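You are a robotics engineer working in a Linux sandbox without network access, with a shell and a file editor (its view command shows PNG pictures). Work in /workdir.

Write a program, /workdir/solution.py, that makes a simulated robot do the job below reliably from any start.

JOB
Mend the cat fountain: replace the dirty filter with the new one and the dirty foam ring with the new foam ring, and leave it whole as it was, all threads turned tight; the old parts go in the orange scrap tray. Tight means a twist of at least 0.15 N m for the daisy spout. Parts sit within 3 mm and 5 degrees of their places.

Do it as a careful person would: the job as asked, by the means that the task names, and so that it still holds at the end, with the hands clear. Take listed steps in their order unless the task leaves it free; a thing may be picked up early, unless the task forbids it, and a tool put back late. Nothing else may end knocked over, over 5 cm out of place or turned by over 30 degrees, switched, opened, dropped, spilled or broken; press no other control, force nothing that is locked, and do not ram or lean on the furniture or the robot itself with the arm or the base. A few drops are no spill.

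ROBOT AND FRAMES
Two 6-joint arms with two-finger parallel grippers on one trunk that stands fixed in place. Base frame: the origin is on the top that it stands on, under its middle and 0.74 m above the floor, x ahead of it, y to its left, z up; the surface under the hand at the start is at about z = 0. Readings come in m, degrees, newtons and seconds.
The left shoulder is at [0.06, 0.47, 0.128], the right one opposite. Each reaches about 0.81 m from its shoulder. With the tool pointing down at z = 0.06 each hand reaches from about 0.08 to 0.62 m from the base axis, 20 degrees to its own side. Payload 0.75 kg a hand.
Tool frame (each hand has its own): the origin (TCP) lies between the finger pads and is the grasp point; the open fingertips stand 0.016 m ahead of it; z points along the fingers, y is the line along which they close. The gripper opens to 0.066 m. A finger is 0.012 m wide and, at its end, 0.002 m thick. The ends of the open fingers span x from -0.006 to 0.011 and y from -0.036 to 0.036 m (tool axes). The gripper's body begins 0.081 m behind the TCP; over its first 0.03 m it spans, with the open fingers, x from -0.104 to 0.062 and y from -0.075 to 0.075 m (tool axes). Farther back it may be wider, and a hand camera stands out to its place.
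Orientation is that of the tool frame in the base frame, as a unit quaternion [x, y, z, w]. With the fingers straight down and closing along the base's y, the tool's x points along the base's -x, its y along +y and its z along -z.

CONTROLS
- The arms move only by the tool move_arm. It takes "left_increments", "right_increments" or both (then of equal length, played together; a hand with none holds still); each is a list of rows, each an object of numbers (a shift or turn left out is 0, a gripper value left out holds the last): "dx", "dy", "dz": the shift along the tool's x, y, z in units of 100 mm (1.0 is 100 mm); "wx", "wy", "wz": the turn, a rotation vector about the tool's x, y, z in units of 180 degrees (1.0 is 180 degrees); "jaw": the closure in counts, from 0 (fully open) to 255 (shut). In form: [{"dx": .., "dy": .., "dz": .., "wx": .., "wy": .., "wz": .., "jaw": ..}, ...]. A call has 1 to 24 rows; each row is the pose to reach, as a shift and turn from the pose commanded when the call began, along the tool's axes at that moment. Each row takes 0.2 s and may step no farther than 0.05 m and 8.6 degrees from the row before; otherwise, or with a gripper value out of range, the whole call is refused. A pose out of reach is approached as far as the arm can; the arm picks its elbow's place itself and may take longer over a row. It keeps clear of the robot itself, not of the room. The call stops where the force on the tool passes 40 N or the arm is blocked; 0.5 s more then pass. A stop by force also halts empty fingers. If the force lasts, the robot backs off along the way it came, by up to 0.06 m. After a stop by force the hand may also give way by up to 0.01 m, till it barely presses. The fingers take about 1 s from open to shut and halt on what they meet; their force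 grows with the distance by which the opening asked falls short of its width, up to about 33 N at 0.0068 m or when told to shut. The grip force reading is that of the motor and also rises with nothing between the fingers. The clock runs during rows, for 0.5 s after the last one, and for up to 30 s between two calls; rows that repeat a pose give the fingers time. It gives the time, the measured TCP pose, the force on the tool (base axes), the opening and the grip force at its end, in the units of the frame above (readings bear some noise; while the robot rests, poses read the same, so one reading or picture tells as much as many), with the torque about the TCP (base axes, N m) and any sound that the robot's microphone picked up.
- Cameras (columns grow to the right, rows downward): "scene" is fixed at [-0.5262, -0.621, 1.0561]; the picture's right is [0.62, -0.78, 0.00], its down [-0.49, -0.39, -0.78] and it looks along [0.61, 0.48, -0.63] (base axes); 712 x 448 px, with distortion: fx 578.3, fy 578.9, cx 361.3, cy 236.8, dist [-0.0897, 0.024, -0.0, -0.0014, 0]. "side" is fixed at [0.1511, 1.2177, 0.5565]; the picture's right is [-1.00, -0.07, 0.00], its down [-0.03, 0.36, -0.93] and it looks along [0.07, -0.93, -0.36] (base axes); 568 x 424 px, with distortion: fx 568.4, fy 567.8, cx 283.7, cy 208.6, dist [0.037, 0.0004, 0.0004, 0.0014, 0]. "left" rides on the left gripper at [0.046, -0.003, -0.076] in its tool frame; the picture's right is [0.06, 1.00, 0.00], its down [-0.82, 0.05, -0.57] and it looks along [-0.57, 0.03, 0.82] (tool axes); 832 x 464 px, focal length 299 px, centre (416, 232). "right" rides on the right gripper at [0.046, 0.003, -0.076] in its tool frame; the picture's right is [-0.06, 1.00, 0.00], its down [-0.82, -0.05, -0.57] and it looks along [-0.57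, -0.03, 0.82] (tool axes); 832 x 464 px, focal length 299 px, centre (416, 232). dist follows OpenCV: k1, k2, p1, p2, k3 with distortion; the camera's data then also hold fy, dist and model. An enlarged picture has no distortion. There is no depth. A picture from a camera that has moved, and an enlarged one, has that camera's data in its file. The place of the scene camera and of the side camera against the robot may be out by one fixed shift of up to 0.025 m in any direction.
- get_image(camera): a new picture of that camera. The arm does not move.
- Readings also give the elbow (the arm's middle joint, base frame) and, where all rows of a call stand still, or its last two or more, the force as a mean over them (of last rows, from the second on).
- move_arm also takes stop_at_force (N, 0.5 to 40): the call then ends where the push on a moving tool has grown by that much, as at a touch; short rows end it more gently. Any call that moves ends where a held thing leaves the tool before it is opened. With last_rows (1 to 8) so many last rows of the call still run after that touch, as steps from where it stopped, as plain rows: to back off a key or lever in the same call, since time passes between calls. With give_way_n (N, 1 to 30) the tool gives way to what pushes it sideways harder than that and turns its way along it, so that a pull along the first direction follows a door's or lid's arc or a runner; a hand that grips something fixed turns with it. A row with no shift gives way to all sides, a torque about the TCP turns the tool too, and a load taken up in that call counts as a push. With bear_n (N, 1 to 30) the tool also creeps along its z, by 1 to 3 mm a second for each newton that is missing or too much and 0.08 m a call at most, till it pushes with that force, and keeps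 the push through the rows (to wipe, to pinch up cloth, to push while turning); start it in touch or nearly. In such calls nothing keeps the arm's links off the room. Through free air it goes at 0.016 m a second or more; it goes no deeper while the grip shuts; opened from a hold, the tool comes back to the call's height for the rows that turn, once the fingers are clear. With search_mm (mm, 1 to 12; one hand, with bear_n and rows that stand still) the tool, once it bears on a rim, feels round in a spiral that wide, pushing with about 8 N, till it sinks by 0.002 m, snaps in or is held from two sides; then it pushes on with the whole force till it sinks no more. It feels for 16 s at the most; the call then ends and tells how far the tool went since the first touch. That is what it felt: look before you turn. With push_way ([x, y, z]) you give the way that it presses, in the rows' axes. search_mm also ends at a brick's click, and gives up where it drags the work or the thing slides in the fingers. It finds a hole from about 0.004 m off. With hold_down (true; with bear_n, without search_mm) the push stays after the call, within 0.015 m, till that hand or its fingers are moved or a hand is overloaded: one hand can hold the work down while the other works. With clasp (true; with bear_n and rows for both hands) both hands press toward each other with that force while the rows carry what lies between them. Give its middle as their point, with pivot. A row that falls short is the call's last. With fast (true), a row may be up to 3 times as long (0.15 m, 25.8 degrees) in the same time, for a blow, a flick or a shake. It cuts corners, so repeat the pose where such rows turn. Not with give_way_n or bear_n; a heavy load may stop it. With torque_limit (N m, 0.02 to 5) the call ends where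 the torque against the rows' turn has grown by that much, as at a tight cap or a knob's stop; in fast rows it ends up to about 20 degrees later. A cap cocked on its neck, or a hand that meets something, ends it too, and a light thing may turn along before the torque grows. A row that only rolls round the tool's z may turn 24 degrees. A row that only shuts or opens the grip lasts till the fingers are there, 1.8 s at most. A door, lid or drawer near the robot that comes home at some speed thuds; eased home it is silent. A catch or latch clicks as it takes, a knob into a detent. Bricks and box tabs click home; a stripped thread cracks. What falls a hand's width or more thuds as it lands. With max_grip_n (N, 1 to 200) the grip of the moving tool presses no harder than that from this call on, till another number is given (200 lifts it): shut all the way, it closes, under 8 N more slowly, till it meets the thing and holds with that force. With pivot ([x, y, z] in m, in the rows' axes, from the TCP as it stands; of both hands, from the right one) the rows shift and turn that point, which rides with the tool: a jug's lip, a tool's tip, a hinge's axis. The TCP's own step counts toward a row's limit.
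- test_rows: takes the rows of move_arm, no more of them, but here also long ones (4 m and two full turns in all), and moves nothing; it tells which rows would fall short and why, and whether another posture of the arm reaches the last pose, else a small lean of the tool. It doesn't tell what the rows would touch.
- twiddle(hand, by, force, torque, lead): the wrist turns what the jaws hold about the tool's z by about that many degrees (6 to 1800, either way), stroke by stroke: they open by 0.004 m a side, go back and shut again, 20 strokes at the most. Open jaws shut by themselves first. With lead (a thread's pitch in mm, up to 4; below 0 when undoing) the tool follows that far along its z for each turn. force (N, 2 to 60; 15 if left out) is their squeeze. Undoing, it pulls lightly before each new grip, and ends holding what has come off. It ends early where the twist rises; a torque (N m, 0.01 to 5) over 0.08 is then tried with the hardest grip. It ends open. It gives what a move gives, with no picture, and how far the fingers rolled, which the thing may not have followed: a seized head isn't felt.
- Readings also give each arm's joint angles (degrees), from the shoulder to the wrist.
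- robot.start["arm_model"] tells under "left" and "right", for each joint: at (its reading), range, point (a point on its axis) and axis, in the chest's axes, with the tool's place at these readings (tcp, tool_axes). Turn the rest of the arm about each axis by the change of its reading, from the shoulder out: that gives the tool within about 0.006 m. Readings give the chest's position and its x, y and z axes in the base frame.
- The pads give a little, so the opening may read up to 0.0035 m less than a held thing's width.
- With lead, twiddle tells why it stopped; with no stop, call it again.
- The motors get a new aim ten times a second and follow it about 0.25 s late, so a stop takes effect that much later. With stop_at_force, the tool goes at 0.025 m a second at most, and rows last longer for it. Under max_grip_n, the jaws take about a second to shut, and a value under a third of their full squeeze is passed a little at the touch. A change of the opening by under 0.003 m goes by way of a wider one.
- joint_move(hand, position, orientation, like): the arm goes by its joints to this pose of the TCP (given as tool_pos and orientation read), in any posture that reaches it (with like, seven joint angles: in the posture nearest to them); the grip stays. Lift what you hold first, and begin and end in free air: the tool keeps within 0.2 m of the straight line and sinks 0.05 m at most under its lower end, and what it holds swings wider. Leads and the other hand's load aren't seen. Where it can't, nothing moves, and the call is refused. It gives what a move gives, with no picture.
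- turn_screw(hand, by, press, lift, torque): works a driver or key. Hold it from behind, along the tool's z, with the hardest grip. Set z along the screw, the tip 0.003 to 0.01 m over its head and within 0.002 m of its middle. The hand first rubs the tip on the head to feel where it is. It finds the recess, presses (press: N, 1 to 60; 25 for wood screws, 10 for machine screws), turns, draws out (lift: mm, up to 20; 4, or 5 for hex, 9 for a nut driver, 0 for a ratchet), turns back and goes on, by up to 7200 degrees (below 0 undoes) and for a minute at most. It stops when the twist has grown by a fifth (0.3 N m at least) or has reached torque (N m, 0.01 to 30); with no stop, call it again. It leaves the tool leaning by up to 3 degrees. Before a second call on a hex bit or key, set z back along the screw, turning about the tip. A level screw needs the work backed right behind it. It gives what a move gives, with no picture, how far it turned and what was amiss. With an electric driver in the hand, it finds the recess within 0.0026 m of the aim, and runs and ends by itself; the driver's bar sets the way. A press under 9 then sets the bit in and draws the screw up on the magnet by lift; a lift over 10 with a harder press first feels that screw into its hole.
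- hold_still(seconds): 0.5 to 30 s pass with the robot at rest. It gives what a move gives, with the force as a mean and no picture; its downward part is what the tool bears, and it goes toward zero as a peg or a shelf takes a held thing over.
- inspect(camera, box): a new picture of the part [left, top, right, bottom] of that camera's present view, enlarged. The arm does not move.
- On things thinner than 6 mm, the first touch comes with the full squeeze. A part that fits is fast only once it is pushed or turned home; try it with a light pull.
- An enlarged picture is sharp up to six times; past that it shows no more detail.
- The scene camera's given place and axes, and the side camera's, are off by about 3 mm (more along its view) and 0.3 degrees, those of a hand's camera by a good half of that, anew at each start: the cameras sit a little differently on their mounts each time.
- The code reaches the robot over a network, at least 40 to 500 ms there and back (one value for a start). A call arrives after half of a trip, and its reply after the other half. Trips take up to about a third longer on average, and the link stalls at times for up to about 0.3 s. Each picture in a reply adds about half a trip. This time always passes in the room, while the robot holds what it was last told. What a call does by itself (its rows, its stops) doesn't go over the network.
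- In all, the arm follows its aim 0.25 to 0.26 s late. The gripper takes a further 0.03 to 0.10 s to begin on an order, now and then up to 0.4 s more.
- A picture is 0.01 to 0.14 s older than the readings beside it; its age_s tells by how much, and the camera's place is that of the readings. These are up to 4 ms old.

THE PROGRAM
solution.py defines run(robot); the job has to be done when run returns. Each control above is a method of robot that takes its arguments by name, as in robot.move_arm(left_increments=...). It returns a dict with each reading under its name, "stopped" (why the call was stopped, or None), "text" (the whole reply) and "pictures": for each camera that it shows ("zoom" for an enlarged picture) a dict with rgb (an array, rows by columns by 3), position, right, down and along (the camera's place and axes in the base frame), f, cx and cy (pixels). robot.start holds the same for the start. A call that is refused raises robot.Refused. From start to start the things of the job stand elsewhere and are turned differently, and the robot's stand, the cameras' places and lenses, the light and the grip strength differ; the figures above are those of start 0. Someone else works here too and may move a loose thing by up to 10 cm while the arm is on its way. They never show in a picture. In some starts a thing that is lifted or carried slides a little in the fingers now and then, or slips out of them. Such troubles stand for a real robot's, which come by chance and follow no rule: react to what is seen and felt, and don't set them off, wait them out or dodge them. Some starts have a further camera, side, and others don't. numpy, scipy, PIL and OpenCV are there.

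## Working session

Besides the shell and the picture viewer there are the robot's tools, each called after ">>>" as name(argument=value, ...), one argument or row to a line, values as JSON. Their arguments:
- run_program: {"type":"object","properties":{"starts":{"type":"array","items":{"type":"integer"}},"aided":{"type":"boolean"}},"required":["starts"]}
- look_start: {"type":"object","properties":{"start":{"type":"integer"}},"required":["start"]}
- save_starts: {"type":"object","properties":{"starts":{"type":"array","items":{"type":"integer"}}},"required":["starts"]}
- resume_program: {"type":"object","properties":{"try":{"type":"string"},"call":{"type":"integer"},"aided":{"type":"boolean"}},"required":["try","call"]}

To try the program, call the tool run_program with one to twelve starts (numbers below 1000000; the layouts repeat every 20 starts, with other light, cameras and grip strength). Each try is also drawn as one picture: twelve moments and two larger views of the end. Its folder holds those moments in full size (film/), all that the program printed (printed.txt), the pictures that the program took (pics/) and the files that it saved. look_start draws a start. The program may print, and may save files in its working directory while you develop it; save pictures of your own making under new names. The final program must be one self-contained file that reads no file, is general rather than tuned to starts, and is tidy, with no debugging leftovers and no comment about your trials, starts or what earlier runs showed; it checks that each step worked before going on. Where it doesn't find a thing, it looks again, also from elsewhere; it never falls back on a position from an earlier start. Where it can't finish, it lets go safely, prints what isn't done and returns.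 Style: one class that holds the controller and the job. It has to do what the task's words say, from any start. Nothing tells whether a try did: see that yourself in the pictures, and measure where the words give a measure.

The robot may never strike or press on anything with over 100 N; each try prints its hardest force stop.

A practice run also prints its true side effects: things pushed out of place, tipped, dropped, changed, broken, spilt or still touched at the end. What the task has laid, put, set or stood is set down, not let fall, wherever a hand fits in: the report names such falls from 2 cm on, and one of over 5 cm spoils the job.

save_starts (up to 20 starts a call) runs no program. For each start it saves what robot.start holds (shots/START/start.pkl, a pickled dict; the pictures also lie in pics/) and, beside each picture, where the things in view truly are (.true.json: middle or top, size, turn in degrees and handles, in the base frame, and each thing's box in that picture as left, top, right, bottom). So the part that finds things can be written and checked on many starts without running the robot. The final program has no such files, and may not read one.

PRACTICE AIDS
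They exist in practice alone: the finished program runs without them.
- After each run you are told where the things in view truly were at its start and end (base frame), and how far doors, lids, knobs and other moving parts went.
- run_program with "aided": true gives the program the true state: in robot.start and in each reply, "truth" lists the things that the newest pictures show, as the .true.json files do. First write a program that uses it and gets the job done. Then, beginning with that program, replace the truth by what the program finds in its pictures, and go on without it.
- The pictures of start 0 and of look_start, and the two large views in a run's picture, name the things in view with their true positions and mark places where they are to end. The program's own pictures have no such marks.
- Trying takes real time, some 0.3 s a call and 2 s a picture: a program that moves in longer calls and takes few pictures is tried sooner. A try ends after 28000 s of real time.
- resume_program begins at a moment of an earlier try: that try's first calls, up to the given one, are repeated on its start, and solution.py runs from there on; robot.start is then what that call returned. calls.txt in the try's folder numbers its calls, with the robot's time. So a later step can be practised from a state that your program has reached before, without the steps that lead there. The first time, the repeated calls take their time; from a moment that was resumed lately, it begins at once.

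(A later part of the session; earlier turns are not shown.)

>>> resume_program(
  try="030_start148",
  call=400,
  aided=true,
)

```text
start 148: the program ran to its end; ended at 1230 s after 258 calls; force stops 0; side effects: none; picture: runs/032_start148/film.png
truly, at the start (base frame, m): cat fountain middle [0.186, 0.092, 0.047], turned -65.0 degrees; new foam ring middle [0.096, 0.083, 0.017], turned -101.0 degrees; new filter middle [0.092, 0.184, 0.007], turned -88.0 degrees; drinking dish middle [0.186, 0.092, 0.084], turned -65.0 degrees; daisy spout middle [0.186, 0.092, 0.111], turned -65.0 degrees; orange scrap tray top [0.31, -0.116, 0.004], turned -178.0 degrees; orange scrap tray middle [0.31, -0.116, 0.013], turned -178.0 degrees; leaflet middle [0.573, -0.157, 0.133], turned -93.0 degrees; small scrubbing brush middle [0.579, 0.403, 0.042], turned -75.0 degrees
truly, at the end (base frame, m): cat fountain middle [0.18, 0.074, 0.047], turned -73.0 degrees; new foam ring middle [0.18, 0.074, 0.039], turned -88.0 degrees; new filter middle [0.092, 0.184, 0.007], turned -88.0 degrees; filter cage middle [0.202, 0.272, 0.022], turned -63.0 degrees; drinking dish middle [0.391, 0.225, 0.02], turned -63.0 degrees; daisy spout middle [0.354, 0.044, 0.03], turned 20.0 degrees; dirty filter middle [0.279, -0.116, 0.011], turned -141.0 degrees; dirty foam ring middle [0.343, -0.113, 0.013], turned -139.0 degrees; orange scrap tray top [0.311, -0.118, 0.004], turned -178.0 degrees; watering can middle [0.59, -0.56, 0.106], turned -90.0 degrees; small scrubbing brush middle [0.579, 0.403, 0.042], turned -75.0 degrees; orange scrap tray middle [0.311, -0.118, 0.013], turned -178.0 degrees
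Trying again: a pose is out of the left arm's reach.
Trying again: the left hand met something (stopped in row 1 (left hand): the held thing left the tool; the commanded pose is now the measured one).
Trying again: the left hand met something (stopped in row 1 (left hand): the held thing left the tool; the commanded pose is now the measured one).
```

```bash
cd /workdir/dev; grep -hE "^@|% bowl|see .*foam|steady|LOWER|easiest|held" $(ls -d ../runs/* | tail -1)/dbg.txt | cut -c1-150 | head -70
```

```text
@ STEP 8 put on the new foam ring #400 t=683 cpu=1 03:34
  easiest left new foam ring [92. 86. 38.] yaw -261 z [ 0.21 -0.33 -0.92] crowd 0.60
  ~ see True new foam ring [93.9 81.8 31.3] lean 5.9 err [-1.1 -1.2  2.3] true tilt 6 yaw -98.0
> steady_bowl left new foam ring t=705
@ TROUBLE in steady_bowl #411 Trouble("a pose is out of the left arm's reach")
@ RETRY
  easiest left new foam ring [92. 87. 47.] yaw -263 z [ 0.13 -0.37 -0.92] crowd 0.21
  ~ see True new foam ring [94.1 81.6 31.7] lean 6.8 err [-0.9 -1.4  2.7] true tilt 6 yaw -98.0
> steady_bowl left new foam ring t=717
  easiest left new foam ring [92. 87. 47.] yaw -263 z [ 0.14 -0.37 -0.92] crowd 0.19
  ~ see True new foam ring [93.  81.4 45.8] lean 7.3 err [-1.  -1.6  2.8] true tilt 7 yaw -98.0
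> steady_bowl left new foam ring t=800
  easiest left new foam ring [90. 87. 61.] yaw -263 z [ 0.15 -0.37 -0.92] crowd 0.22
  ~ see True new foam ring [92.1 81.8 53.2] lean 6.4 err [-0.9 -1.2  2.2] true tilt 5 yaw -97.0
> steady_bowl left new foam ring t=880
  easiest left new foam ring [90. 87. 69.] yaw -264 z [ 0.14 -0.32 -0.94] crowd 0.36
  ~ see True new foam ring [92.1 81.9 56. ] lean 7.3 err [-0.9 -1.1  2. ] true tilt 5 yaw -97.0
> steady_bowl left new foam ring t=948
  easiest left new foam ring [90. 87. 72.] yaw -264 z [ 0.15 -0.31 -0.94] crowd 0.41
  ~ see True new foam ring [90.7 82.8 58.6] lean 8.5 err [-0.3 -0.2  1.6] true tilt 5 yaw -97.0
  ~ see True new foam ring [90.6 82.6 58.4] lean 7.8 err [-0.4 -0.4  1.4] true tilt 5 yaw -97.0
@ LOOSE new foam ring #526
  % bowl [0.187, 0.099, 0.049] 1 -68.0 ring [0.092, 0.095, 0.075] 4 in [-9. -2.  2.] z 79.4 gap 49.2 -8.6
  % bowl [0.185, 0.105, 0.047] 0 -76.0 ring [0.09, 0.114, 0.072] 6 in [-36.  -4.   2.] z 85.5 gap 0.2 5.6
#537 t=1044 move_arm {'left_increments': 1} p [88.4 80.1 85.5] tilt [  9.2 -19. ] yaw -264 F [-0.6, -2.9, 3.3] Mz 0.06 gap 0.2 24.8 {'stopped': 'stopp
@ TROUBLE in pick #537 Trouble('the left hand met something (stopped in row 1 (left hand): the held thing left the tool; the commanded pose is now the
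@ RETRY
  easiest left new foam ring [88. 87. 74.] yaw -264 z [ 0.16 -0.3  -0.94] crowd 0.39
  ~ see True new foam ring [ 89.4 113.1  61.4] lean 6.7 err [-0.6 -0.9  1.4] true tilt 7 yaw -110.0
  easiest left new foam ring [ 88. 115.  79.] yaw -96 z [ 0.07 -0.36 -0.93] crowd 0.53
  ~ see True new foam ring [ 88.8 112.1  62.8] lean 6.5 err [-1.2 -1.9  2.8] true tilt 7 yaw -110.0
  ~ see True new foam ring [ 88.8 111.9  62.7] lean 6.7 err [-1.2 -2.1  2.7] true tilt 7 yaw -110.0
@ LOOSE new foam ring #568
  % bowl [0.185, 0.105, 0.05] 2 -76.0 ring [0.091, 0.114, 0.079] 5 in [3. 3. 6.] z 85.3 gap 49.2 -13.8
  % bowl [0.185, 0.105, 0.05] 2 -76.0 ring [0.091, 0.114, 0.08] 5 in [4. 2. 6.] z 86.8 gap 49.2 -9.7
  % bowl [0.185, 0.105, 0.05] 2 -76.0 ring [0.091, 0.113, 0.081] 5 in [3. 2. 6.] z 87.8 gap 49.2 -7.3
  % bowl [0.185, 0.104, 0.052] 4 -76.0 ring [0.092, 0.113, 0.085] 3 in [4. 3. 6.] z 91.8 gap 49.6 -10.6
  % bowl [0.179, 0.089, 0.05] 2 -83.0 ring [0.089, 0.11, 0.084] 11 in [ 2. -1.  9.] z 93.7 gap 51.2 -6.3
  % bowl [0.18, 0.073, 0.047] 0 -73.0 ring [0.058, 0.101, 0.009] 0 in [ 21. -36.  82.] z 96.8 gap 0.0 -4.1
#586 t=1133 move_arm {'left_increments': 1} p [ 85.7 109.7  97.1] tilt [  3.6 -22.4] yaw -96 F [-0.3, -1.9, 1.1] Mz 0.01 gap 0.0 17.5 {'stopped': 'sto
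@ TROUBLE in pick #586 Trouble('the left hand met something (stopped in row 1 (left hand): the held thing left the tool; the commanded pose is now the
@ RETRY
  easiest left new foam ring [ 87. 114.  80.] yaw -95 z [ 0.08 -0.35 -0.93] crowd 0.75
  ~ see True new foam ring [55.2 99.9 -1. ] lean 0.3 err [-2.8 -1.1 -1. ] true tilt 0 yaw -57.0
  easiest left new foam ring [ 53. 102.  22.] yaw -46 z [ 0.35 -0.36 -0.87] crowd 2.24
  ~ see True new foam ring [55.2 99.6 -1.4] lean 0.4 err [-2.8 -1.4 -1.4] true tilt 0 yaw -57.0
  ~ see True new foam ring [55.3 99.8 -0.5] lean 0.5 err [-2.7 -1.2 -0.5] true tilt 0 yaw -57.0
  ~ held new foam ring [ 55.2  98.3 118.7] lean 0.8 err [-1.8 -1.7  0.7] true tilt 1 yaw -57.0
  easiest left new foam ring [177.  76.  52.] yaw -76 z [ 0.12 -0.49 -0.86] crowd 4.01
  ~ held new foam ring [176.6  73.  107.1] lean 0.1 err [-2.4 -3.  -0.9] true tilt 0 yaw -87.0
  LOWER -1.6
@ RETRY
@ DONE 1230.0 21.166099237
```

```bash
cd /workdir/dev; ls; wc -l k_*.py; cat mkfinal.sh mkx.sh; cat k_head.py
```

```text
__pycache__
a1.py
a2.py
a3.py
a4.py
a5.py
a6.py
a7.py
a8.py
an.py
b1.py
b2.py
b3.py
c1.py
c2.py
c3.py
c4.py
c5.py
c6.py
c7.py
c8.py
c9.py
cal.pkl
ck.pkl
core.py
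d1.py
d2.py
dbg.py
e1.py
e2.py
held_cases.pkl
k_cal.py
k_cal_v1.py
k_cal_v2.py
k_end.py
k_head.py
k_job.py
k_job_v1.py
k_job_v2.py
k_kin.py
k_kin_old.py
k_kin_v2.py
k_map.py
k_map_v1.py
k_see.py
lg.sh
lib0.py
m1.py
mk.sh
mkfinal.sh
mkx.sh
off.py
ov.sh
prof.py
resume.txt
sheet.py
spout_cases.pkl
sub.py
t1.py
t10.py
t11.py
t12.py
t13.py
t14.py
t15.py
t16.py
t17.py
t18.py
t2.py
t3.py
t5.py
t6.py
t7.py
t8.py
t9.py
v1.py
vl.py
x.py
x1.py
x10.py
x11.py
x12.py
x13.py
x14.py
x15.py
x16.py
x2.py
x3.py
x4.py
x5.py
x6.py
x7.py
x8.py
x9.py
xlib.py
xw.py
   214 k_cal.py
   178 k_cal_v1.py
   210 k_cal_v2.py
     4 k_end.py
    94 k_head.py
   524 k_job.py
   468 k_job_v1.py
   495 k_job_v2.py
   274 k_kin.py
   205 k_kin_old.py
   202 k_kin_v2.py
   275 k_map.py
   270 k_map_v1.py
   234 k_see.py
  3647 total
#!/bin/bash
cd /workdir/dev; cat k_head.py k_kin.py k_cal.py k_see.py k_map.py k_job.py k_end.py > ../solution.py
#!/bin/bash
# build an experiment: core parts + debugging wrapper + script
cd /workdir/dev
cat k_head.py k_kin.py k_cal.py $(ls k_see.py k_map.py k_job.py 2>/dev/null) > core.py
{ cat core.py; echo; echo "import sys; sys.path.insert(0,'/workdir/dev'); import dbg; from dbg import log; Dbg=dbg.make(FountainJob)"; cat $1; } > ../solution.py
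"""Mend the cat fountain: change its filter and foam ring and close it up again."""
from types import SimpleNamespace

import cv2
import numpy as np
from scipy.ndimage import distance_transform_edt, map_coordinates
from scipy.optimize import least_squares
from scipy.spatial.transform import Rotation

HANDS = ("left", "right")
JOINTS = [0, 1, 3, 4, 5, 6]
UP = np.array([0.0, 0.0, 1.0])
DEG = np.pi / 180

# Half the play that friction leaves in each joint, from the shoulder out, and the most that a joint sags.
PLAY, SAG = np.array([0.14, 0.85, 0.4, 0.13, 0.3, 0.15]) * DEG, 3 * DEG
# The fingers' widest opening, their tips' and their pads' lead on the tool's origin, and the push that tells of a touch.
OPEN, TIP, PAD, TOUCH = 0.066, 0.016, 0.01, 5.0

# The ring of dashes on the dish, and the views of it that calibrate an arm: side, back, height, pitch, roll.
DASH_STEP, DASH_R, DASH_Z, DASH_AREA = 15 * DEG, 0.0803, 0.0098, 58e-6
CALIBRATION_VIEWS = [(0, 0.09, 0.24, 0, 0), (-35, 0.11, 0.21, -8, 8), (-70, 0.05, 0.2, 5, -8), (-20, 0.02, 0.2, 14, 0),
                     (10, 0.16, 0.19, -14, -8), (35, 0.1, 0.25, 0, 8), (70, 0.06, 0.19, 0, 8), (40, 0.02, 0.21, 14, -8),
                     (0, 0.07, 0.18, 0, 0)]

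THREAD_START, THREAD_LEAD, WRIST_END, TWIST = 0.092, 0.003, 165 * DEG, 0.25
TRIES = 8
# Where a part is tried on the riser, one after another, as shifts along the tool's x and y.
FEELING = np.array([(0, 0), (0, 0), (-1.3, 0), (1.3, 0), (0, 0), (0, 1.3), (0, -1.3), (-1.2, 1.2), (0, 0), (1.2, -1.2), (-1.2, -1.2),
                    (1.2, 1.2), (-2.6, 0), (2.6, 0), (0, 2.6), (0, -2.6), (-2, 2), (2, -2), (-2, -2), (2, 2)]) / 1000
TRAY_HALF, TRAY_RIM, TRAY_FLOOR = np.array([0.085, 0.06]), 0.025, 0.004
# The map of the room round the robot: its lowest corner, its cell and its count of cells.
MAP_CORNER, MAP_CELL, MAP_SHAPE = np.array([-0.15, -0.8, 0.0]), np.array([0.01, 0.01, 0.02]), (91, 161, 17)

BOWL, DISH, CAGE, SPOUT = "bowl", "drinking dish", "cage", "daisy spout"
OLD_FILTER, OLD_FOAM, NEW_FILTER, NEW_FOAM = "dirty filter", "dirty foam ring", "new filter", "new foam ring"
RINGS = (OLD_FILTER, OLD_FOAM, NEW_FILTER, NEW_FOAM)

# The parts are round. In mm from a part's foot: its profile (radius, height; anticlockwise), the circles on it that
# show as edges from all sides (the fine ones from close by), and the ring (two radii, height) where its colour is read.
FILTER = dict(profile=[(8.6, 0), (26.9, 0), (28, 1.1), (28, 12.9), (26.9, 14), (8.6, 14), (7.8, 13.2), (7.8, 0.8)],
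              marks=[(7.8, 13.2)], face=(11, 25, 14), entry=0.094, seat=0.048, grip=0.019, width=0.056, force=15)
FOAM = dict(profile=[(8.6, 0), (24.2, 0), (26, 1.8), (26, 16.2), (24.2, 18), (8.6, 18), (7.8, 17.2), (7.8, 0.8)],
            marks=[(7.8, 17.2), (24.2, 18)], fine=[(24.2, 18)], face=(11, 22, 18), entry=0.094, seat=0.030, grip=0.021,
            width=0.052, force=15)
PARTS = {
    BOWL: dict(profile=[(0, 0), (85, 0), (93, 10), (95, 30), (95, 68), (94.3, 69.8), (93, 71.4), (91.3, 71.4), (90.5, 69.6),
                        (88, 16), (80, 8), (31, 8), (31, 30), (7, 30), (7, 80), (6, 80), (6, 92.7), (4.7, 94), (0, 94)],
               marks=[], face=(91.5, 93, 71.4), zone=(80, 99, 60), colour=None),
    DISH: dict(profile=[(10.5, 0), (88, 0), (96.3, 8), (96.3, 18), (92, 18), (88, 10), (19, 10), (19, 40), (10.5, 40)],
               marks=[], face=(30, 70, 10), entry=0.094, seat=0.064, grip=0.038, width=0.038, force=33, colour=(0, 0)),
    CAGE: dict(profile=[(29.5, 0), (32, 0), (32, 28), (31.2, 29.2), (14, 30), (14, 42.8), (13, 44), (8.4, 44), (7.6, 43.2),
                        (7.6, 27.5)],
               marks=[(7.6, 43.2), (31.2, 29.2)], face=(18, 29, 29.5), entry=0.094, seat=0.035, grip=0.049, width=0.028, force=25,
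               colour=(-0.05, 0.06)),
    SPOUT: dict(profile=[(6, 0), (9, 0), (9, 40), (28, 47), (28, 54), (10.6, 52.8), (10.8, 54.8), (9.4, 57.4), (2.9, 59.4),
                         (2.9, 30), (6, 30)],
                marks=[(2.9, 59.4), (10.6, 52.8)], face=(4.5, 9, 58.3), zone=(0, 12, 53.3), entry=0.104, seat=0.082, grip=0.054,
                width=0.053, force=33, colour=(0.2, -1.3)),
    OLD_FILTER: dict(FILTER, colour=(0.0, -0.2)),
    NEW_FILTER: dict(FILTER, colour=(0, 0)),
    OLD_FOAM: dict(FOAM, colour=(0.14, -0.35)),
    NEW_FOAM: dict(FOAM, colour=(-0.8, 0.43)),
}

# How far from a part's contour an edge is sought, in pixels, in each round of a fit.
WINDOWS = (4, 3, 2, 1.5, 1.2, 1.2)

# A finger's sections in tool axes: z, least x, greatest x, thickness.
FINGER = np.array([(0.016, -0.004, 0.009, 0.002), (0.0, -0.009, 0.013, 0.008), (-0.025, -0.017, 0.02, 0.017),
                   (-0.05, -0.027, 0.028, 0.027), (-0.075, -0.027, 0.028, 0.04)])
# Rail, camera and bracket as boxes in tool axes.
HAND_BOXES = [((-0.025, -0.076, -0.11), (0.025, 0.076, -0.076)), ((0.02, -0.022, -0.11), (0.063, 0.022, -0.068)),
              ((-0.105, -0.04, -0.15), (-0.02, 0.04, -0.1))]


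class Trouble(Exception):
    """A step did not work."""


class FountainJob:
    def __init__(self, robot):
        self.robot = robot
        self.state = robot.start
        self.arms = {hand: self.new_arm(hand) for hand in HANDS}
        self.parts = {name: self.new_part(**facts) for name, facts in PARTS.items()}
        self.poses = {}
        self.stack = [OLD_FOAM, OLD_FILTER, CAGE, DISH, SPOUT]
        self.main = self.tray = self.room = None
        self.spots = {}
        self.misses = dict.fromkeys(PARTS, 0)
        self.failed_grasps = {name: [] for name in PARTS}
        self.heights = {name: [] for name in RINGS}
```

```bash
cd /workdir/dev; cat k_job.py
```

```text
    # ---------------------------------------------------------------- keeping track of the parts

    def note(self, name, pose):
        """Keep a part's measured pose. Its turn about its own axis does not show, and stays as it was."""
        self.poses[name] = (pose[0], self.aligned(self.poses.get(name, pose)[1], pose[1][:, 2]))

    def by_the_bowl(self, name):
        return np.linalg.norm((self.poses[name][0] - self.poses[BOWL][0])[:2]) < 0.108

    def see_bowl(self, view, reach=0.0):
        """Measure the fountain's place, by the dish while that is on, else by the bowl's rim. Gives whether it was seen."""
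        if DISH in self.stack:
            found = self.find_dashes(view, self.poses[DISH][0])
            if found and self.lean_of(found.pose) > 2 * DEG:
                self.note(DISH, found.pose)
            elif found:
                self.put_bowl(found.middle)
        else:
            steps, (place, axes) = np.arange(-reach, reach + 0.001, 0.04), self.poses[BOWL]
            found = self.best_fit([view], BOWL, [((place + [x, y, 0], axes), [0.004, 0.004, 0.0005, 0.2 * DEG])
                                                 for x in steps for y in steps], 0.025)
            if found:
                self.put_bowl(found.pose[0])
        return found is not None

    def see(self, views, name, centre, reach=0.0):
        """Measure a part where it is thought to be or, failing that, within reach of centre. Gives whether it was seen."""
        if name == BOWL or name in self.stack:
            return self.see_bowl(views[-1]) or (reach > 0 and self.see_bowl(views[-1], reach))
        if name == DISH:
            found = self.find_dashes(views[-1], self.poses[DISH][0] * [1, 1, 0])
            if found:
                self.note(name, (np.r_[found.middle, 0], np.eye(3)))
            return found is not None
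        found = None
        if name in self.poses:
            spread = [0.004, 0.004, 0.005, 6 * DEG] if self.by_the_bowl(name) else [0.004, 0.004, 0.0015, DEG]
            found = self.best_fit(views, name, [(self.poses[name], spread)], 0.015)
        if reach and (found is None or found.support < 0.75):
            found = max(filter(None, (found, self.spot_part(views, name, centre, reach))), key=lambda fit: fit.support, default=None)
        if found:
            self.note(name, found.pose)
        return found is not None

    def see_held(self, hand):
        """Check that the hand still holds its part, and measure how that sits in the fingers. Gives the view."""
        arm, view = self.arms[hand], self.look(hand)
        name, (place, axes) = arm.holds, self.poses[arm.holds]
        if not self.grips(hand, name):
            raise Trouble(f"the {name} has left the {hand} hand")
        if name == DISH:
            found = self.find_dashes(view, place)
        else:
            spread = [0.002, 0.002, 0.002, (0.3 if name == SPOUT else 4) * DEG]
            found = self.best_fit([view], name, [((place + view.tool[:, 2] * shift, axes), spread)
                                                 for shift in (0, -0.003, 0.003, -0.006, 0.006)], 0.008)
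        if found:
            self.note(name, found.pose)
            arm.in_hand = self.compose(self.inverse((view.tcp, view.tool)), self.poses[name])
        return view

    def grips(self, hand, name):
        return abs(self.gap(hand) - self.parts[name].width + 0.001) < 0.005

    def circle(self, centre):
        """Views of a place from above and from several sides."""
        hand = self.by_nearness(centre)[0]
        for side, back in ((0, 0.05), (60, 0.08), (-60, 0.08), (0, 0.16), (120, 0.06), (-120, 0.06)):
            poses = (self.viewpoint(hand, centre, side * DEG, back + more, 0.19, (8 - 200 * more) * DEG) for more in (0, 0.06, 0.12))
            pose = next(filter(None, poses), None)
            if pose:
                self.travel(hand, *pose)
                yield self.look(hand)

    def search(self, name):
        """Look for a part where it was last, then in the bowl, then all over the table."""
        for centre in [self.poses[known][0] for known in dict.fromkeys((name, BOWL)) if known in self.poses]:
            for view in self.circle(centre):
                if self.see([view], name, centre, 0.16):
                    return
        if not any(self.see([view], name, view.place, 0.4) for view in map(self.prepare, self.look_all_over())):
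            raise Trouble(f"the {name} is nowhere to be seen")

    def tray_views(self, hand):
        """Views of the tray from either side, past what the hand holds."""
        for side in (0.09, -0.09):
            aim = self.tray[0][:2] + side * self.heading(self.bearing(hand, self.tray[0]) + np.pi / 2)
            poses = (self.viewpoint(hand, aim, 0, back, z, pitch * DEG)
                     for back, z, pitch in ((0.05, 0.26, 0), (0.0, 0.26, 12), (0.09, 0.23, -10), (0.14, 0.2, -20)))
            pose = next(filter(None, poses), None)
            if pose:
                self.travel(hand, *pose)
                yield self.look(hand)

    def find_tray(self, hand):
        """Look at the tray until two measures agree; where it is not seen, look all over the table."""
        for _ in range(4):
            before = self.tray
            if before is None or not self.see_tray(list(self.tray_views(hand))):
                self.tray = None
                if not self.see_tray(self.look_all_over()):
                    break
            elif np.linalg.norm(self.tray[0] - before[0]) < 0.02:
                return
        raise Trouble("the scrap tray is nowhere to be seen")

    # ---------------------------------------------------------------- taking and setting down

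    def opening_for(self, name):
        return min(OPEN, self.parts[name].width + 0.012)

    def caught(self, name):
        """Whether a ring is pinched on the bowl's wall."""
        foot = self.poses[name][0] - self.poses[BOWL][0]
        return name in RINGS and abs(np.linalg.norm(foot[:2]) - 0.09) < 0.011 and foot[2] < self.parts[BOWL].face[2] - 0.004

    def grasp_pose(self, name, tool):
        part, (foot, axes) = self.parts[name], self.poses[name]
        pads = foot + axes[:, 2] * (part.grip - PAD + 0.004 * abs(tool[:, 0] @ axes[:, 2]) - 0.005 * self.caught(name))
        return pads - tool @ [0.002 * (name in RINGS), 0, PAD], tool

    def plan_grasp(self, hand, name, lean):
        """The best grasp of a part, with the hand leaning against its axis by lean at least; unlike those that failed."""
        pitches = np.array([0, -10, 10, -20, 20, -30, 30] if name in RINGS else [0]) * DEG
        tilt = self.aligned(np.eye(3), self.poses[name][1][:, 2] if self.lean_of(self.poses[name]) > 3 * DEG else UP)
        outward = self.bearing(hand, self.poses[name][0])
        if name not in self.stack and self.by_the_bowl(name):
            outward = self.angle_of(self.poses[name][0] - self.poses[BOWL][0])
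        choices = []
        for yaw in outward + np.arange(0, 360, 90 if self.caught(name) else 15) * DEG:
            for pitch in pitches[np.abs(pitches) >= min(-lean, pitches.max()) - DEG]:
                place, tool = self.grasp_pose(name, tilt @ self.downward(yaw, pitch))
                tried = sum(np.linalg.norm(self.turn_of(tool.T @ failed)) < 12 * DEG for failed in self.failed_grasps[name])
                choices.append((place, tool, 3 * pitch ** 2 + 0.1 * (pitch > 0) + 2 * self.lean_of((place, tool)) ** 2 + 3 * tried))
        return self.easiest(hand, name, self.opening_for(name), choices)

    def view_grasp(self, hand, name, place, tool):
        """Measure a part, and the bowl if that is in the way, from over the grasp. Gives the views."""
        crowded, views = name not in self.stack and self.by_the_bowl(name), []
        for side in (-0.03, 0.03) if crowded else (0,):
            aside = self.overhead(hand, place + side * tool[:, 1] * [1, 1, 0])
            self.travel(hand, place if self.joints_for(hand, aside, tool) is None else aside, tool)
            views.append(self.look(hand))
        if crowded and not self.see(views, BOWL, None, 0.04):
            self.search(BOWL)
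        if not self.see(views, name, self.poses[name][0], 0.12):
            self.search(name)
        self.travel(hand, place, tool)
        return views

    def steady_bowl(self, hand, name):
        """Hold the bowl by its riser for a while, in which a ring that is pinched on its wall works its way up."""
        heights = self.heights[name]
        heights.append(self.poses[name][0][2])
        if len(heights) > 3 and heights[-1] < heights[-4] + 0.004:
            raise Trouble(f"the {name} is stuck fast on the bowl's wall")
        place, tool = self.poses[BOWL][0] + UP * 0.1, self.downward(self.yaw(hand))
        self.set_fingers(hand, 0.03)
        self.travel(hand, place, tool, within=0.001)
        self.glide(hand, place, tool, stride=0.008)
        self.set_fingers(hand, 0, 8)
        self.call("hold_still", seconds=float(np.clip(1500 * (0.062 - heights[-1]), 10, 25)))
        self.set_fingers(hand, 0.03)
        self.rise(hand)
        self.set_fingers(hand, OPEN)

    def approach(self, hand, name, lean):
        """Bring the open fingers round a part."""
        self.set_fingers(hand, OPEN)
        for _ in range(12):
            (place, tool), (foot, axes), bowl = self.plan_grasp(hand, name, lean), self.poses[name], self.poses[BOWL][0]
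            views = self.view_grasp(hand, name, place, tool)
            if self.caught(name) and self.poses[name][0][2] < 0.057:
                self.steady_bowl(hand, name)
            elif (np.linalg.norm([self.poses[name][0] - foot, self.poses[BOWL][0] - bowl], axis=1).max() < 0.006
                  and self.poses[name][1][:, 2] @ axes[:, 2] > np.cos(5 * DEG)):
                break
        else:
            raise Trouble(f"the {name} does not stay in one place")
        hover = UP * (self.parts[name].height + 0.03 - self.parts[name].grip)
        if self.by_the_bowl(name) and name not in self.stack:
            hover[2] = max(hover[2] + 0.005, 0.1 - place[2])
        self.set_fingers(hand, self.opening_for(name))
        self.settle(hand, self.grasp_pose(name, tool)[0] + hover, tool)
        if name not in self.stack:
            before = self.poses[name][0]
            if not self.see(views + [self.look(hand)], name, before) or np.linalg.norm(self.poses[name][0] - before) > 0.008:
                raise Trouble(f"the {name} is no longer under the hand")
        place = self.grasp_pose(name, tool)[0]
        if not self.glide(hand, place, tool, stride=0.008) and self.pose(hand)[0][2] > place[2] + 0.005:
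            self.failed_grasps[name].append(tool)
            raise Trouble(f"the fingers cannot get round the {name}")

    def close_on(self, hand, name):
        self.set_fingers(hand, 0, self.parts[name].force)
        if not self.grips(hand, name):
            self.set_fingers(hand, self.opening_for(name))
            raise Trouble(f"the fingers missed the {name}")

    def ease_off(self, hand, name):
        """Draw the gripped ring off the top of the bowl's wall, no faster than it yields."""
        place, tool = self.pose(hand)
        self.set_fingers(hand, 0, 33)
        for rise in np.arange(0.004, 0.088 - self.poses[name][0][2], 0.002):
            self.glide(hand, place + UP * rise, tool, stride=0.002)
            self.call("hold_still", seconds=4)
        if not self.see_bowl(self.look(hand), 0.04):
            self.glide(hand, place, tool, stride=0.003)
            raise Trouble(f"the {name} does not come off the bowl's wall")

    def pick(self, hand, name, lean):
        """Take a part and lift it clear."""
        arm, part = self.arms[hand], self.parts[name]
        self.approach(hand, name, lean)
        if name == SPOUT and name in self.stack:
            self.unscrew(hand)
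        else:
            self.close_on(hand, name)
        place, tool = self.pose(hand)
        foot, axes = self.compose(self.inverse((place, tool)), self.poses[name])
        clear = place + UP * max(part.entry - self.poses[name][0][2], 0.005)
        if self.caught(name):
            self.ease_off(hand, name)
        arm.holds, arm.in_hand = name, (foot * [1, 0, 1], self.aligned(axes, axes[:, 2] * [1, 0, 1]))
        self.stack = [other for other in self.stack if other != name]
        if self.by_the_bowl(name):
            self.glide(hand, clear, tool, stride=0.012)
        self.rise(hand)
        self.see_held(hand)

    def carrying_pose(self, hand, foot, yaw):
        """The tool pose that holds its part upright, turned by yaw, with its foot there."""
        return self.compose((foot, self.turn(UP * yaw)), self.inverse(self.arms[hand].in_hand))

    def plan_setting(self, hand, foot):
        """The best turn in which to set the held part down there; dish and cage keep the one that they had."""
        name, yaws = self.arms[hand].holds, np.arange(-180, 180, 10) * DEG
        choices = [(*self.carrying_pose(hand, foot, yaw), 3 * abs(yaw) * (name in (DISH, CAGE))) for yaw in yaws]
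        tool = self.easiest(hand, name, self.opening_for(name), choices)[1]
        return self.angle_of((tool @ self.arms[hand].in_hand[1])[:, 0])

    def lower(self, hand, foot, yaw, start):
        """Lower the held part, from this height of its foot on, until it rests. Gives how far above foot it does."""
        place, tool = self.carrying_pose(hand, foot, yaw)
        self.settle(hand, place + UP * (start - foot[2]), tool)
        self.glide(hand, place - UP * 0.006, tool, stride=0.002 if self.arms[hand].holds == SPOUT else 0.003)
        return self.pose(hand)[0][2] - place[2]

    def release(self, hand):
        """Let go of the part where it rests, and go up."""
        arm, (place, tool) = self.arms[hand], self.pose(hand)
        name, arm.holds = arm.holds, None
        self.poses[name] = self.compose((place, tool), arm.in_hand)
        self.bear(hand)
        self.set_fingers(hand, self.opening_for(name))
        self.glide(hand, place + UP * (self.parts[name].height + 0.024 - self.parts[name].grip), tool)
        self.rise(hand)
        self.set_fingers(hand, OPEN)

    def set_down(self, hand, foot):
        """Set the held part down on the table or in the tray."""
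        name, yaw = self.arms[hand].holds, self.plan_setting(hand, foot)
        self.travel(hand, *self.carrying_pose(hand, foot, yaw))
        self.see_held(hand)
        self.move(hand, *self.carrying_pose(hand, foot + UP * 0.035, yaw), step=0.02)
        if self.lower(hand, foot, yaw, foot[2] + 0.018) > 0.009:
            self.spots[len(self.spots)] = (foot, self.parts[name].radius)
            raise Trouble(f"something lies where the {name} was to go")
        self.release(hand)
        self.poses[name] = (np.r_[self.poses[name][0][:2], foot[2]], self.aligned(self.poses[name][1], UP))
        if not self.see([self.look(hand)], name, foot, 0.08):
            self.search(name)

    def lean_between(self, hand, name, goal):
        """The lean with which a hand carries a part from its place to goal; None if it cannot."""
        leans = [self.lean_for(hand, place) for place in (self.poses[name][0], goal)]
        return None if None in leans else min(leans)

    def set_aside(self, name, hands=None):
        """Move a part to a clear spot that these hands reach."""
        hand = self.by_nearness(self.poses[name][0])[0]
        spot = self.choose_spot(name, hands or [hand])
        lean = self.lean_between(hand, name, spot)
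        if lean is None:
            raise Trouble(f"the {name} is out of reach")
        self.pick(hand, name, lean)
        self.set_down(hand, spot)

    def fetch(self, name, goal):
        """Take a part in a hand that reaches goal, handing it over by way of the table if need be. Gives that hand."""
        for _ in range(3):
            hands = [self.main] if name in (DISH, SPOUT) else self.by_nearness(goal)
            leans = {hand: self.lean_between(hand, name, goal) for hand in hands}
            hand = max((hand for hand in hands if leans[hand] is not None), key=leans.get, default=None)
            if hand:
                self.pick(hand, name, leans[hand])
                return hand
            self.set_aside(name, HANDS)
        raise Trouble(f"neither hand can bring the {name} to its place")

    # ---------------------------------------------------------------- the spout's thread

    def regrip_spout(self, hand, wrist, foot):
        """Turn the open hand back to this wrist angle, centre it on the spout, whose foot is at this height, and take hold."""
        self.bear(hand)
        self.roll(hand, wrist - self.wrist(hand))
        self.see_bowl(self.look(hand))
        self.settle(hand, self.poses[BOWL][0] + UP * (foot + self.parts[SPOUT].grip), self.downward(self.yaw(hand)))
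        self.close_on(hand, SPOUT)

    def unscrew(self, hand):
        """Turn the spout, which stands between the open fingers, until it lifts without the fountain."""
        part = self.parts[SPOUT]
        for stroke in range(7):
            self.regrip_spout(hand, WRIST_END, min(part.seat + stroke * THREAD_LEAD * WRIST_END / np.pi, THREAD_START))
            if stroke == 0:
                self.bear(hand, 0.002)
                self.roll(hand, -20 * DEG, step=4 * DEG)
            self.bear(hand)
            stopped = self.roll(hand, -WRIST_END - self.wrist(hand), THREAD_LEAD, step=8 * DEG)
            if stopped:
                raise Trouble(f"the spout does not turn freely ({stopped})")
            if stroke >= 3:
                place, tool = self.pose(hand)
                self.glide(hand, place + UP * 0.008, tool, stride=0.004)
                dish = self.find_dashes(self.look(hand), self.poses[DISH][0])
                if dish and dish.pose[0][2] - self.parts[DISH].radius * self.lean_of(dish.pose) < self.parts[DISH].seat + 0.003:
                    self.poses[SPOUT] = (self.pose(hand)[0] - UP * part.grip, np.eye(3))
                    return
                self.glide(hand, place, tool, stride=0.003)
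                self.bear(hand)
            self.set_fingers(hand, OPEN)
        raise Trouble("the spout does not come off")

    def twist(self, hand):
        return self.state[hand + "_moment"][2]

    def tighten(self, hand, idle):
        """Turn on in small steps. Gives whether the twist has risen to tight."""
        for step in range(30):
            if self.wrist(hand) > WRIST_END + 8 * DEG or (step > 14 and self.twist(hand) - idle < 0.06):
                break
            self.roll(hand, 1.5 * DEG)
            self.call("hold_still", seconds=0.5)
            if self.twist(hand) - idle > TWIST:
                return True
        return False

    def screw(self, hand):
        """Turn the spout, which is held on the riser's tip, until it is tight; then open the fingers."""
        turned, twists = 0.0, []
        while turned < 6 * 2 * np.pi:
            if self.wrist(hand) > WRIST_END - 15 * DEG:
                self.bear(hand)
                self.set_fingers(hand, OPEN)
                self.regrip_spout(hand, -WRIST_END, max(THREAD_START - THREAD_LEAD * turned / (2 * np.pi), self.parts[SPOUT].seat))
            self.bear(hand, 0.002 if turned < 400 * DEG else 0.001)
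            before, step = self.wrist(hand), (7 if turned < 700 * DEG else 3.5) * DEG
            stopped = self.roll(hand, min(WRIST_END - before, 23 * step), THREAD_LEAD, step, torque_limit=0.12)
            turned += self.wrist(hand) - before
            if not stopped:
                twists.append(self.twist(hand))
            elif self.tighten(hand, np.median(twists or [0.05])):
                self.set_fingers(hand, OPEN)
                if turned < 600 * DEG:
                    raise Trouble("the spout jams before it is home")
                return
        self.set_fingers(hand, OPEN)
        raise Trouble("the spout's thread does not catch")

    # ---------------------------------------------------------------- the job

    def in_tray(self, name):
        return (np.abs((self.poses[name][0] - self.tray[0]) @ self.tray[1]) < [*(TRAY_HALF - 0.02), 0.025]).all()

    def tray_place(self, name):
        """The end of the tray that is farther from the other old part, else the one nearer to the fountain."""
        ends = [self.tray[0] + way * 0.034 * self.tray[1][:, 0] for way in (-1, 1)]
        others = [self.poses[other][0] for other in (OLD_FILTER, OLD_FOAM) if other != name and self.in_tray(other)]
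        return max(ends, key=lambda end: np.linalg.norm(end - others[0]) if others else -np.linalg.norm(end - self.poses[BOWL][0]))

    def scrap(self, name):
        """Put an old part in the tray."""
        if self.tray is None:
            self.find_tray(self.main)
        if not self.in_tray(name):
            hand = self.fetch(name, self.tray_place(name))
            self.find_tray(hand)
            self.set_down(hand, self.tray_place(name))
            self.find_tray(hand)
        if not self.in_tray(name):
            raise Trouble(f"the {name} is not in the tray")

    def slip_on(self, hand):
        """Lower the held part over the riser as far as it goes by itself, feeling round for the way in."""
        name, part = self.arms[hand].holds, self.parts[self.arms[hand].holds]
        rest = THREAD_START if name == SPOUT else part.seat
        yaw = self.plan_setting(hand, self.poses[BOWL][0] + UP * rest)
        self.travel(hand, *self.carrying_pose(hand, self.poses[BOWL][0], yaw))
        if name == SPOUT:
            yaw += WRIST_END + self.wrist(hand)
            self.roll(hand, -WRIST_END - self.wrist(hand))
        for _ in range(2 if name == SPOUT else 6):
            self.move(hand, *self.carrying_pose(hand, self.poses[BOWL][0] + UP * (part.entry + 0.015), yaw), step=0.008)
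            view = self.see_held(hand)
            if name != DISH and not self.see([view], BOWL, None, 0.12):
                raise Trouble("the fountain is not where it was")
            shift = view.tool[:2, :2] @ FEELING[self.misses[name] % len(FEELING)]
            if self.lower(hand, self.poses[BOWL][0] + np.r_[shift, rest], yaw, part.entry + 0.012) < 0.004:
                return
            self.misses[name] += 1
            self.glide(hand, *self.carrying_pose(hand, self.poses[BOWL][0] + UP * (part.entry + 0.005), yaw))
        raise Trouble(f"the {name} does not go on")

    def seated(self, view, name, slack=0.004):
        """Whether the view shows the top part of the stack in its place."""
        if not self.see([view], BOWL, None, 0.08):
            return False
        seat, axes = self.poses[BOWL][0] + UP * self.parts[name].seat, self.aligned(self.poses[name][1], UP)
        if name == DISH:
            found = self.find_dashes(view, seat)
        else:
            spread = [0.001, 0.001, 0.003, (1 if name == SPOUT else 3) * DEG]
            found = self.best_fit([view], name, [((seat + UP * rise, axes), spread) for rise in (0, 0.006, 0.012)], 0.003)
        return (found is not None and np.linalg.norm(found.pose[0] - seat) < slack
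                and self.lean_of(found.pose) < (1.2 if name == DISH else 5) * DEG)

    def mount(self, name):
        """Put a part on the riser."""
        if name == DISH and not self.see([self.look(self.main)], BOWL, None):
            self.search(BOWL)
        hand = self.fetch(name, self.poses[BOWL][0])
        self.slip_on(hand)
        self.stack.append(name)
        if name == SPOUT:
            self.arms[hand].holds = None
            self.screw(hand)
            self.rise(hand)
        else:
            self.release(hand)
        self.put_bowl(self.poses[BOWL][0])
        if not (self.seated(self.look(hand), name) or any(self.seated(view, name) for view in self.circle(self.poses[BOWL][0]))):
            raise Trouble(f"the {name} does not sit in its place")

    def gather(self):
        """Find the new parts, so that the hands keep clear of them."""
        for name in (NEW_FOAM, NEW_FILTER):
            if name not in self.poses:
                self.search(name)

    def take_out(self, name):
        if self.by_the_bowl(name):
            self.set_aside(name)

    def recover(self, hand, name):
        """Find a part that has left this hand: back on the riser, or else wherever it lies."""
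        under_hand = self.poses[name] = (self.pose(hand)[0] * [1, 1, 0], self.aligned(self.poses[name][1], UP))
        self.set_fingers(hand, OPEN)
        if self.by_the_bowl(name):
            self.stack.append(name)
            self.put_bowl(self.poses[BOWL][0])
            if self.seated(self.look(hand), name, 0.014):
                return
            self.stack.pop()
            self.poses[name] = under_hand
        self.search(name)

    def free_hands(self):
        """Set down what is still held, look for what was lost, and raise the open hands."""
        for hand, arm in self.arms.items():
            name = arm.holds
            if name and self.grips(hand, name):
                self.set_down(hand, self.choose_spot(name, [hand]))
            elif not arm.parked:
                arm.holds = None
                self.set_fingers(hand, min(OPEN, self.gap(hand) + 0.012))
                self.rise(hand)
                if name:
                    self.recover(hand, name)

    def attempt(self, step, *arguments):
        for tries in range(1, TRIES + 1):
            try:
                if tries > 1:
                    self.free_hands()
                return step(*arguments)
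            except Trouble as trouble:
                if tries == TRIES:
                    raise
                print(f"Trying again: {trouble}.")

    def plan(self):
        self.survey()
        self.choose_spot(OLD_FILTER, HANDS)
        self.choose_spot(DISH, [self.main])

    def steps(self):
        steps = [("look over the table", self.plan)]
        steps += [(f"take off the {name}", self.take_out, name) for name in (SPOUT, DISH, CAGE)]
        steps += [("find the new parts", self.gather)]
        steps += [(f"scrap the {name}", self.scrap, name) for name in (OLD_FILTER, OLD_FOAM)]
        steps += [("clear the bowl", self.take_out, NEW_FILTER)]
        return steps + [(f"put on the {name}", self.mount, name) for name in (NEW_FOAM, NEW_FILTER, CAGE, DISH, SPOUT)]

    def withdraw(self):
        """Let go of everything safely and take both hands away."""
        for action, *arguments in [(self.free_hands,)] + [(self.park, hand) for hand in HANDS]:
            try:
                action(*arguments)
            except Trouble as trouble:
                print(f"While withdrawing: {trouble}.")

    def mend(self):
        steps = self.steps()
        for done, (_, step, *arguments) in enumerate(steps):
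            try:
                self.attempt(step, *arguments)
            except Trouble as trouble:
                print(f"Giving up: {trouble}. Not done: {', '.join(what for what, *_ in steps[done:])}.")
                break
        else:
            print("The fountain is mended and the old parts are in the tray.")
        self.withdraw()
```

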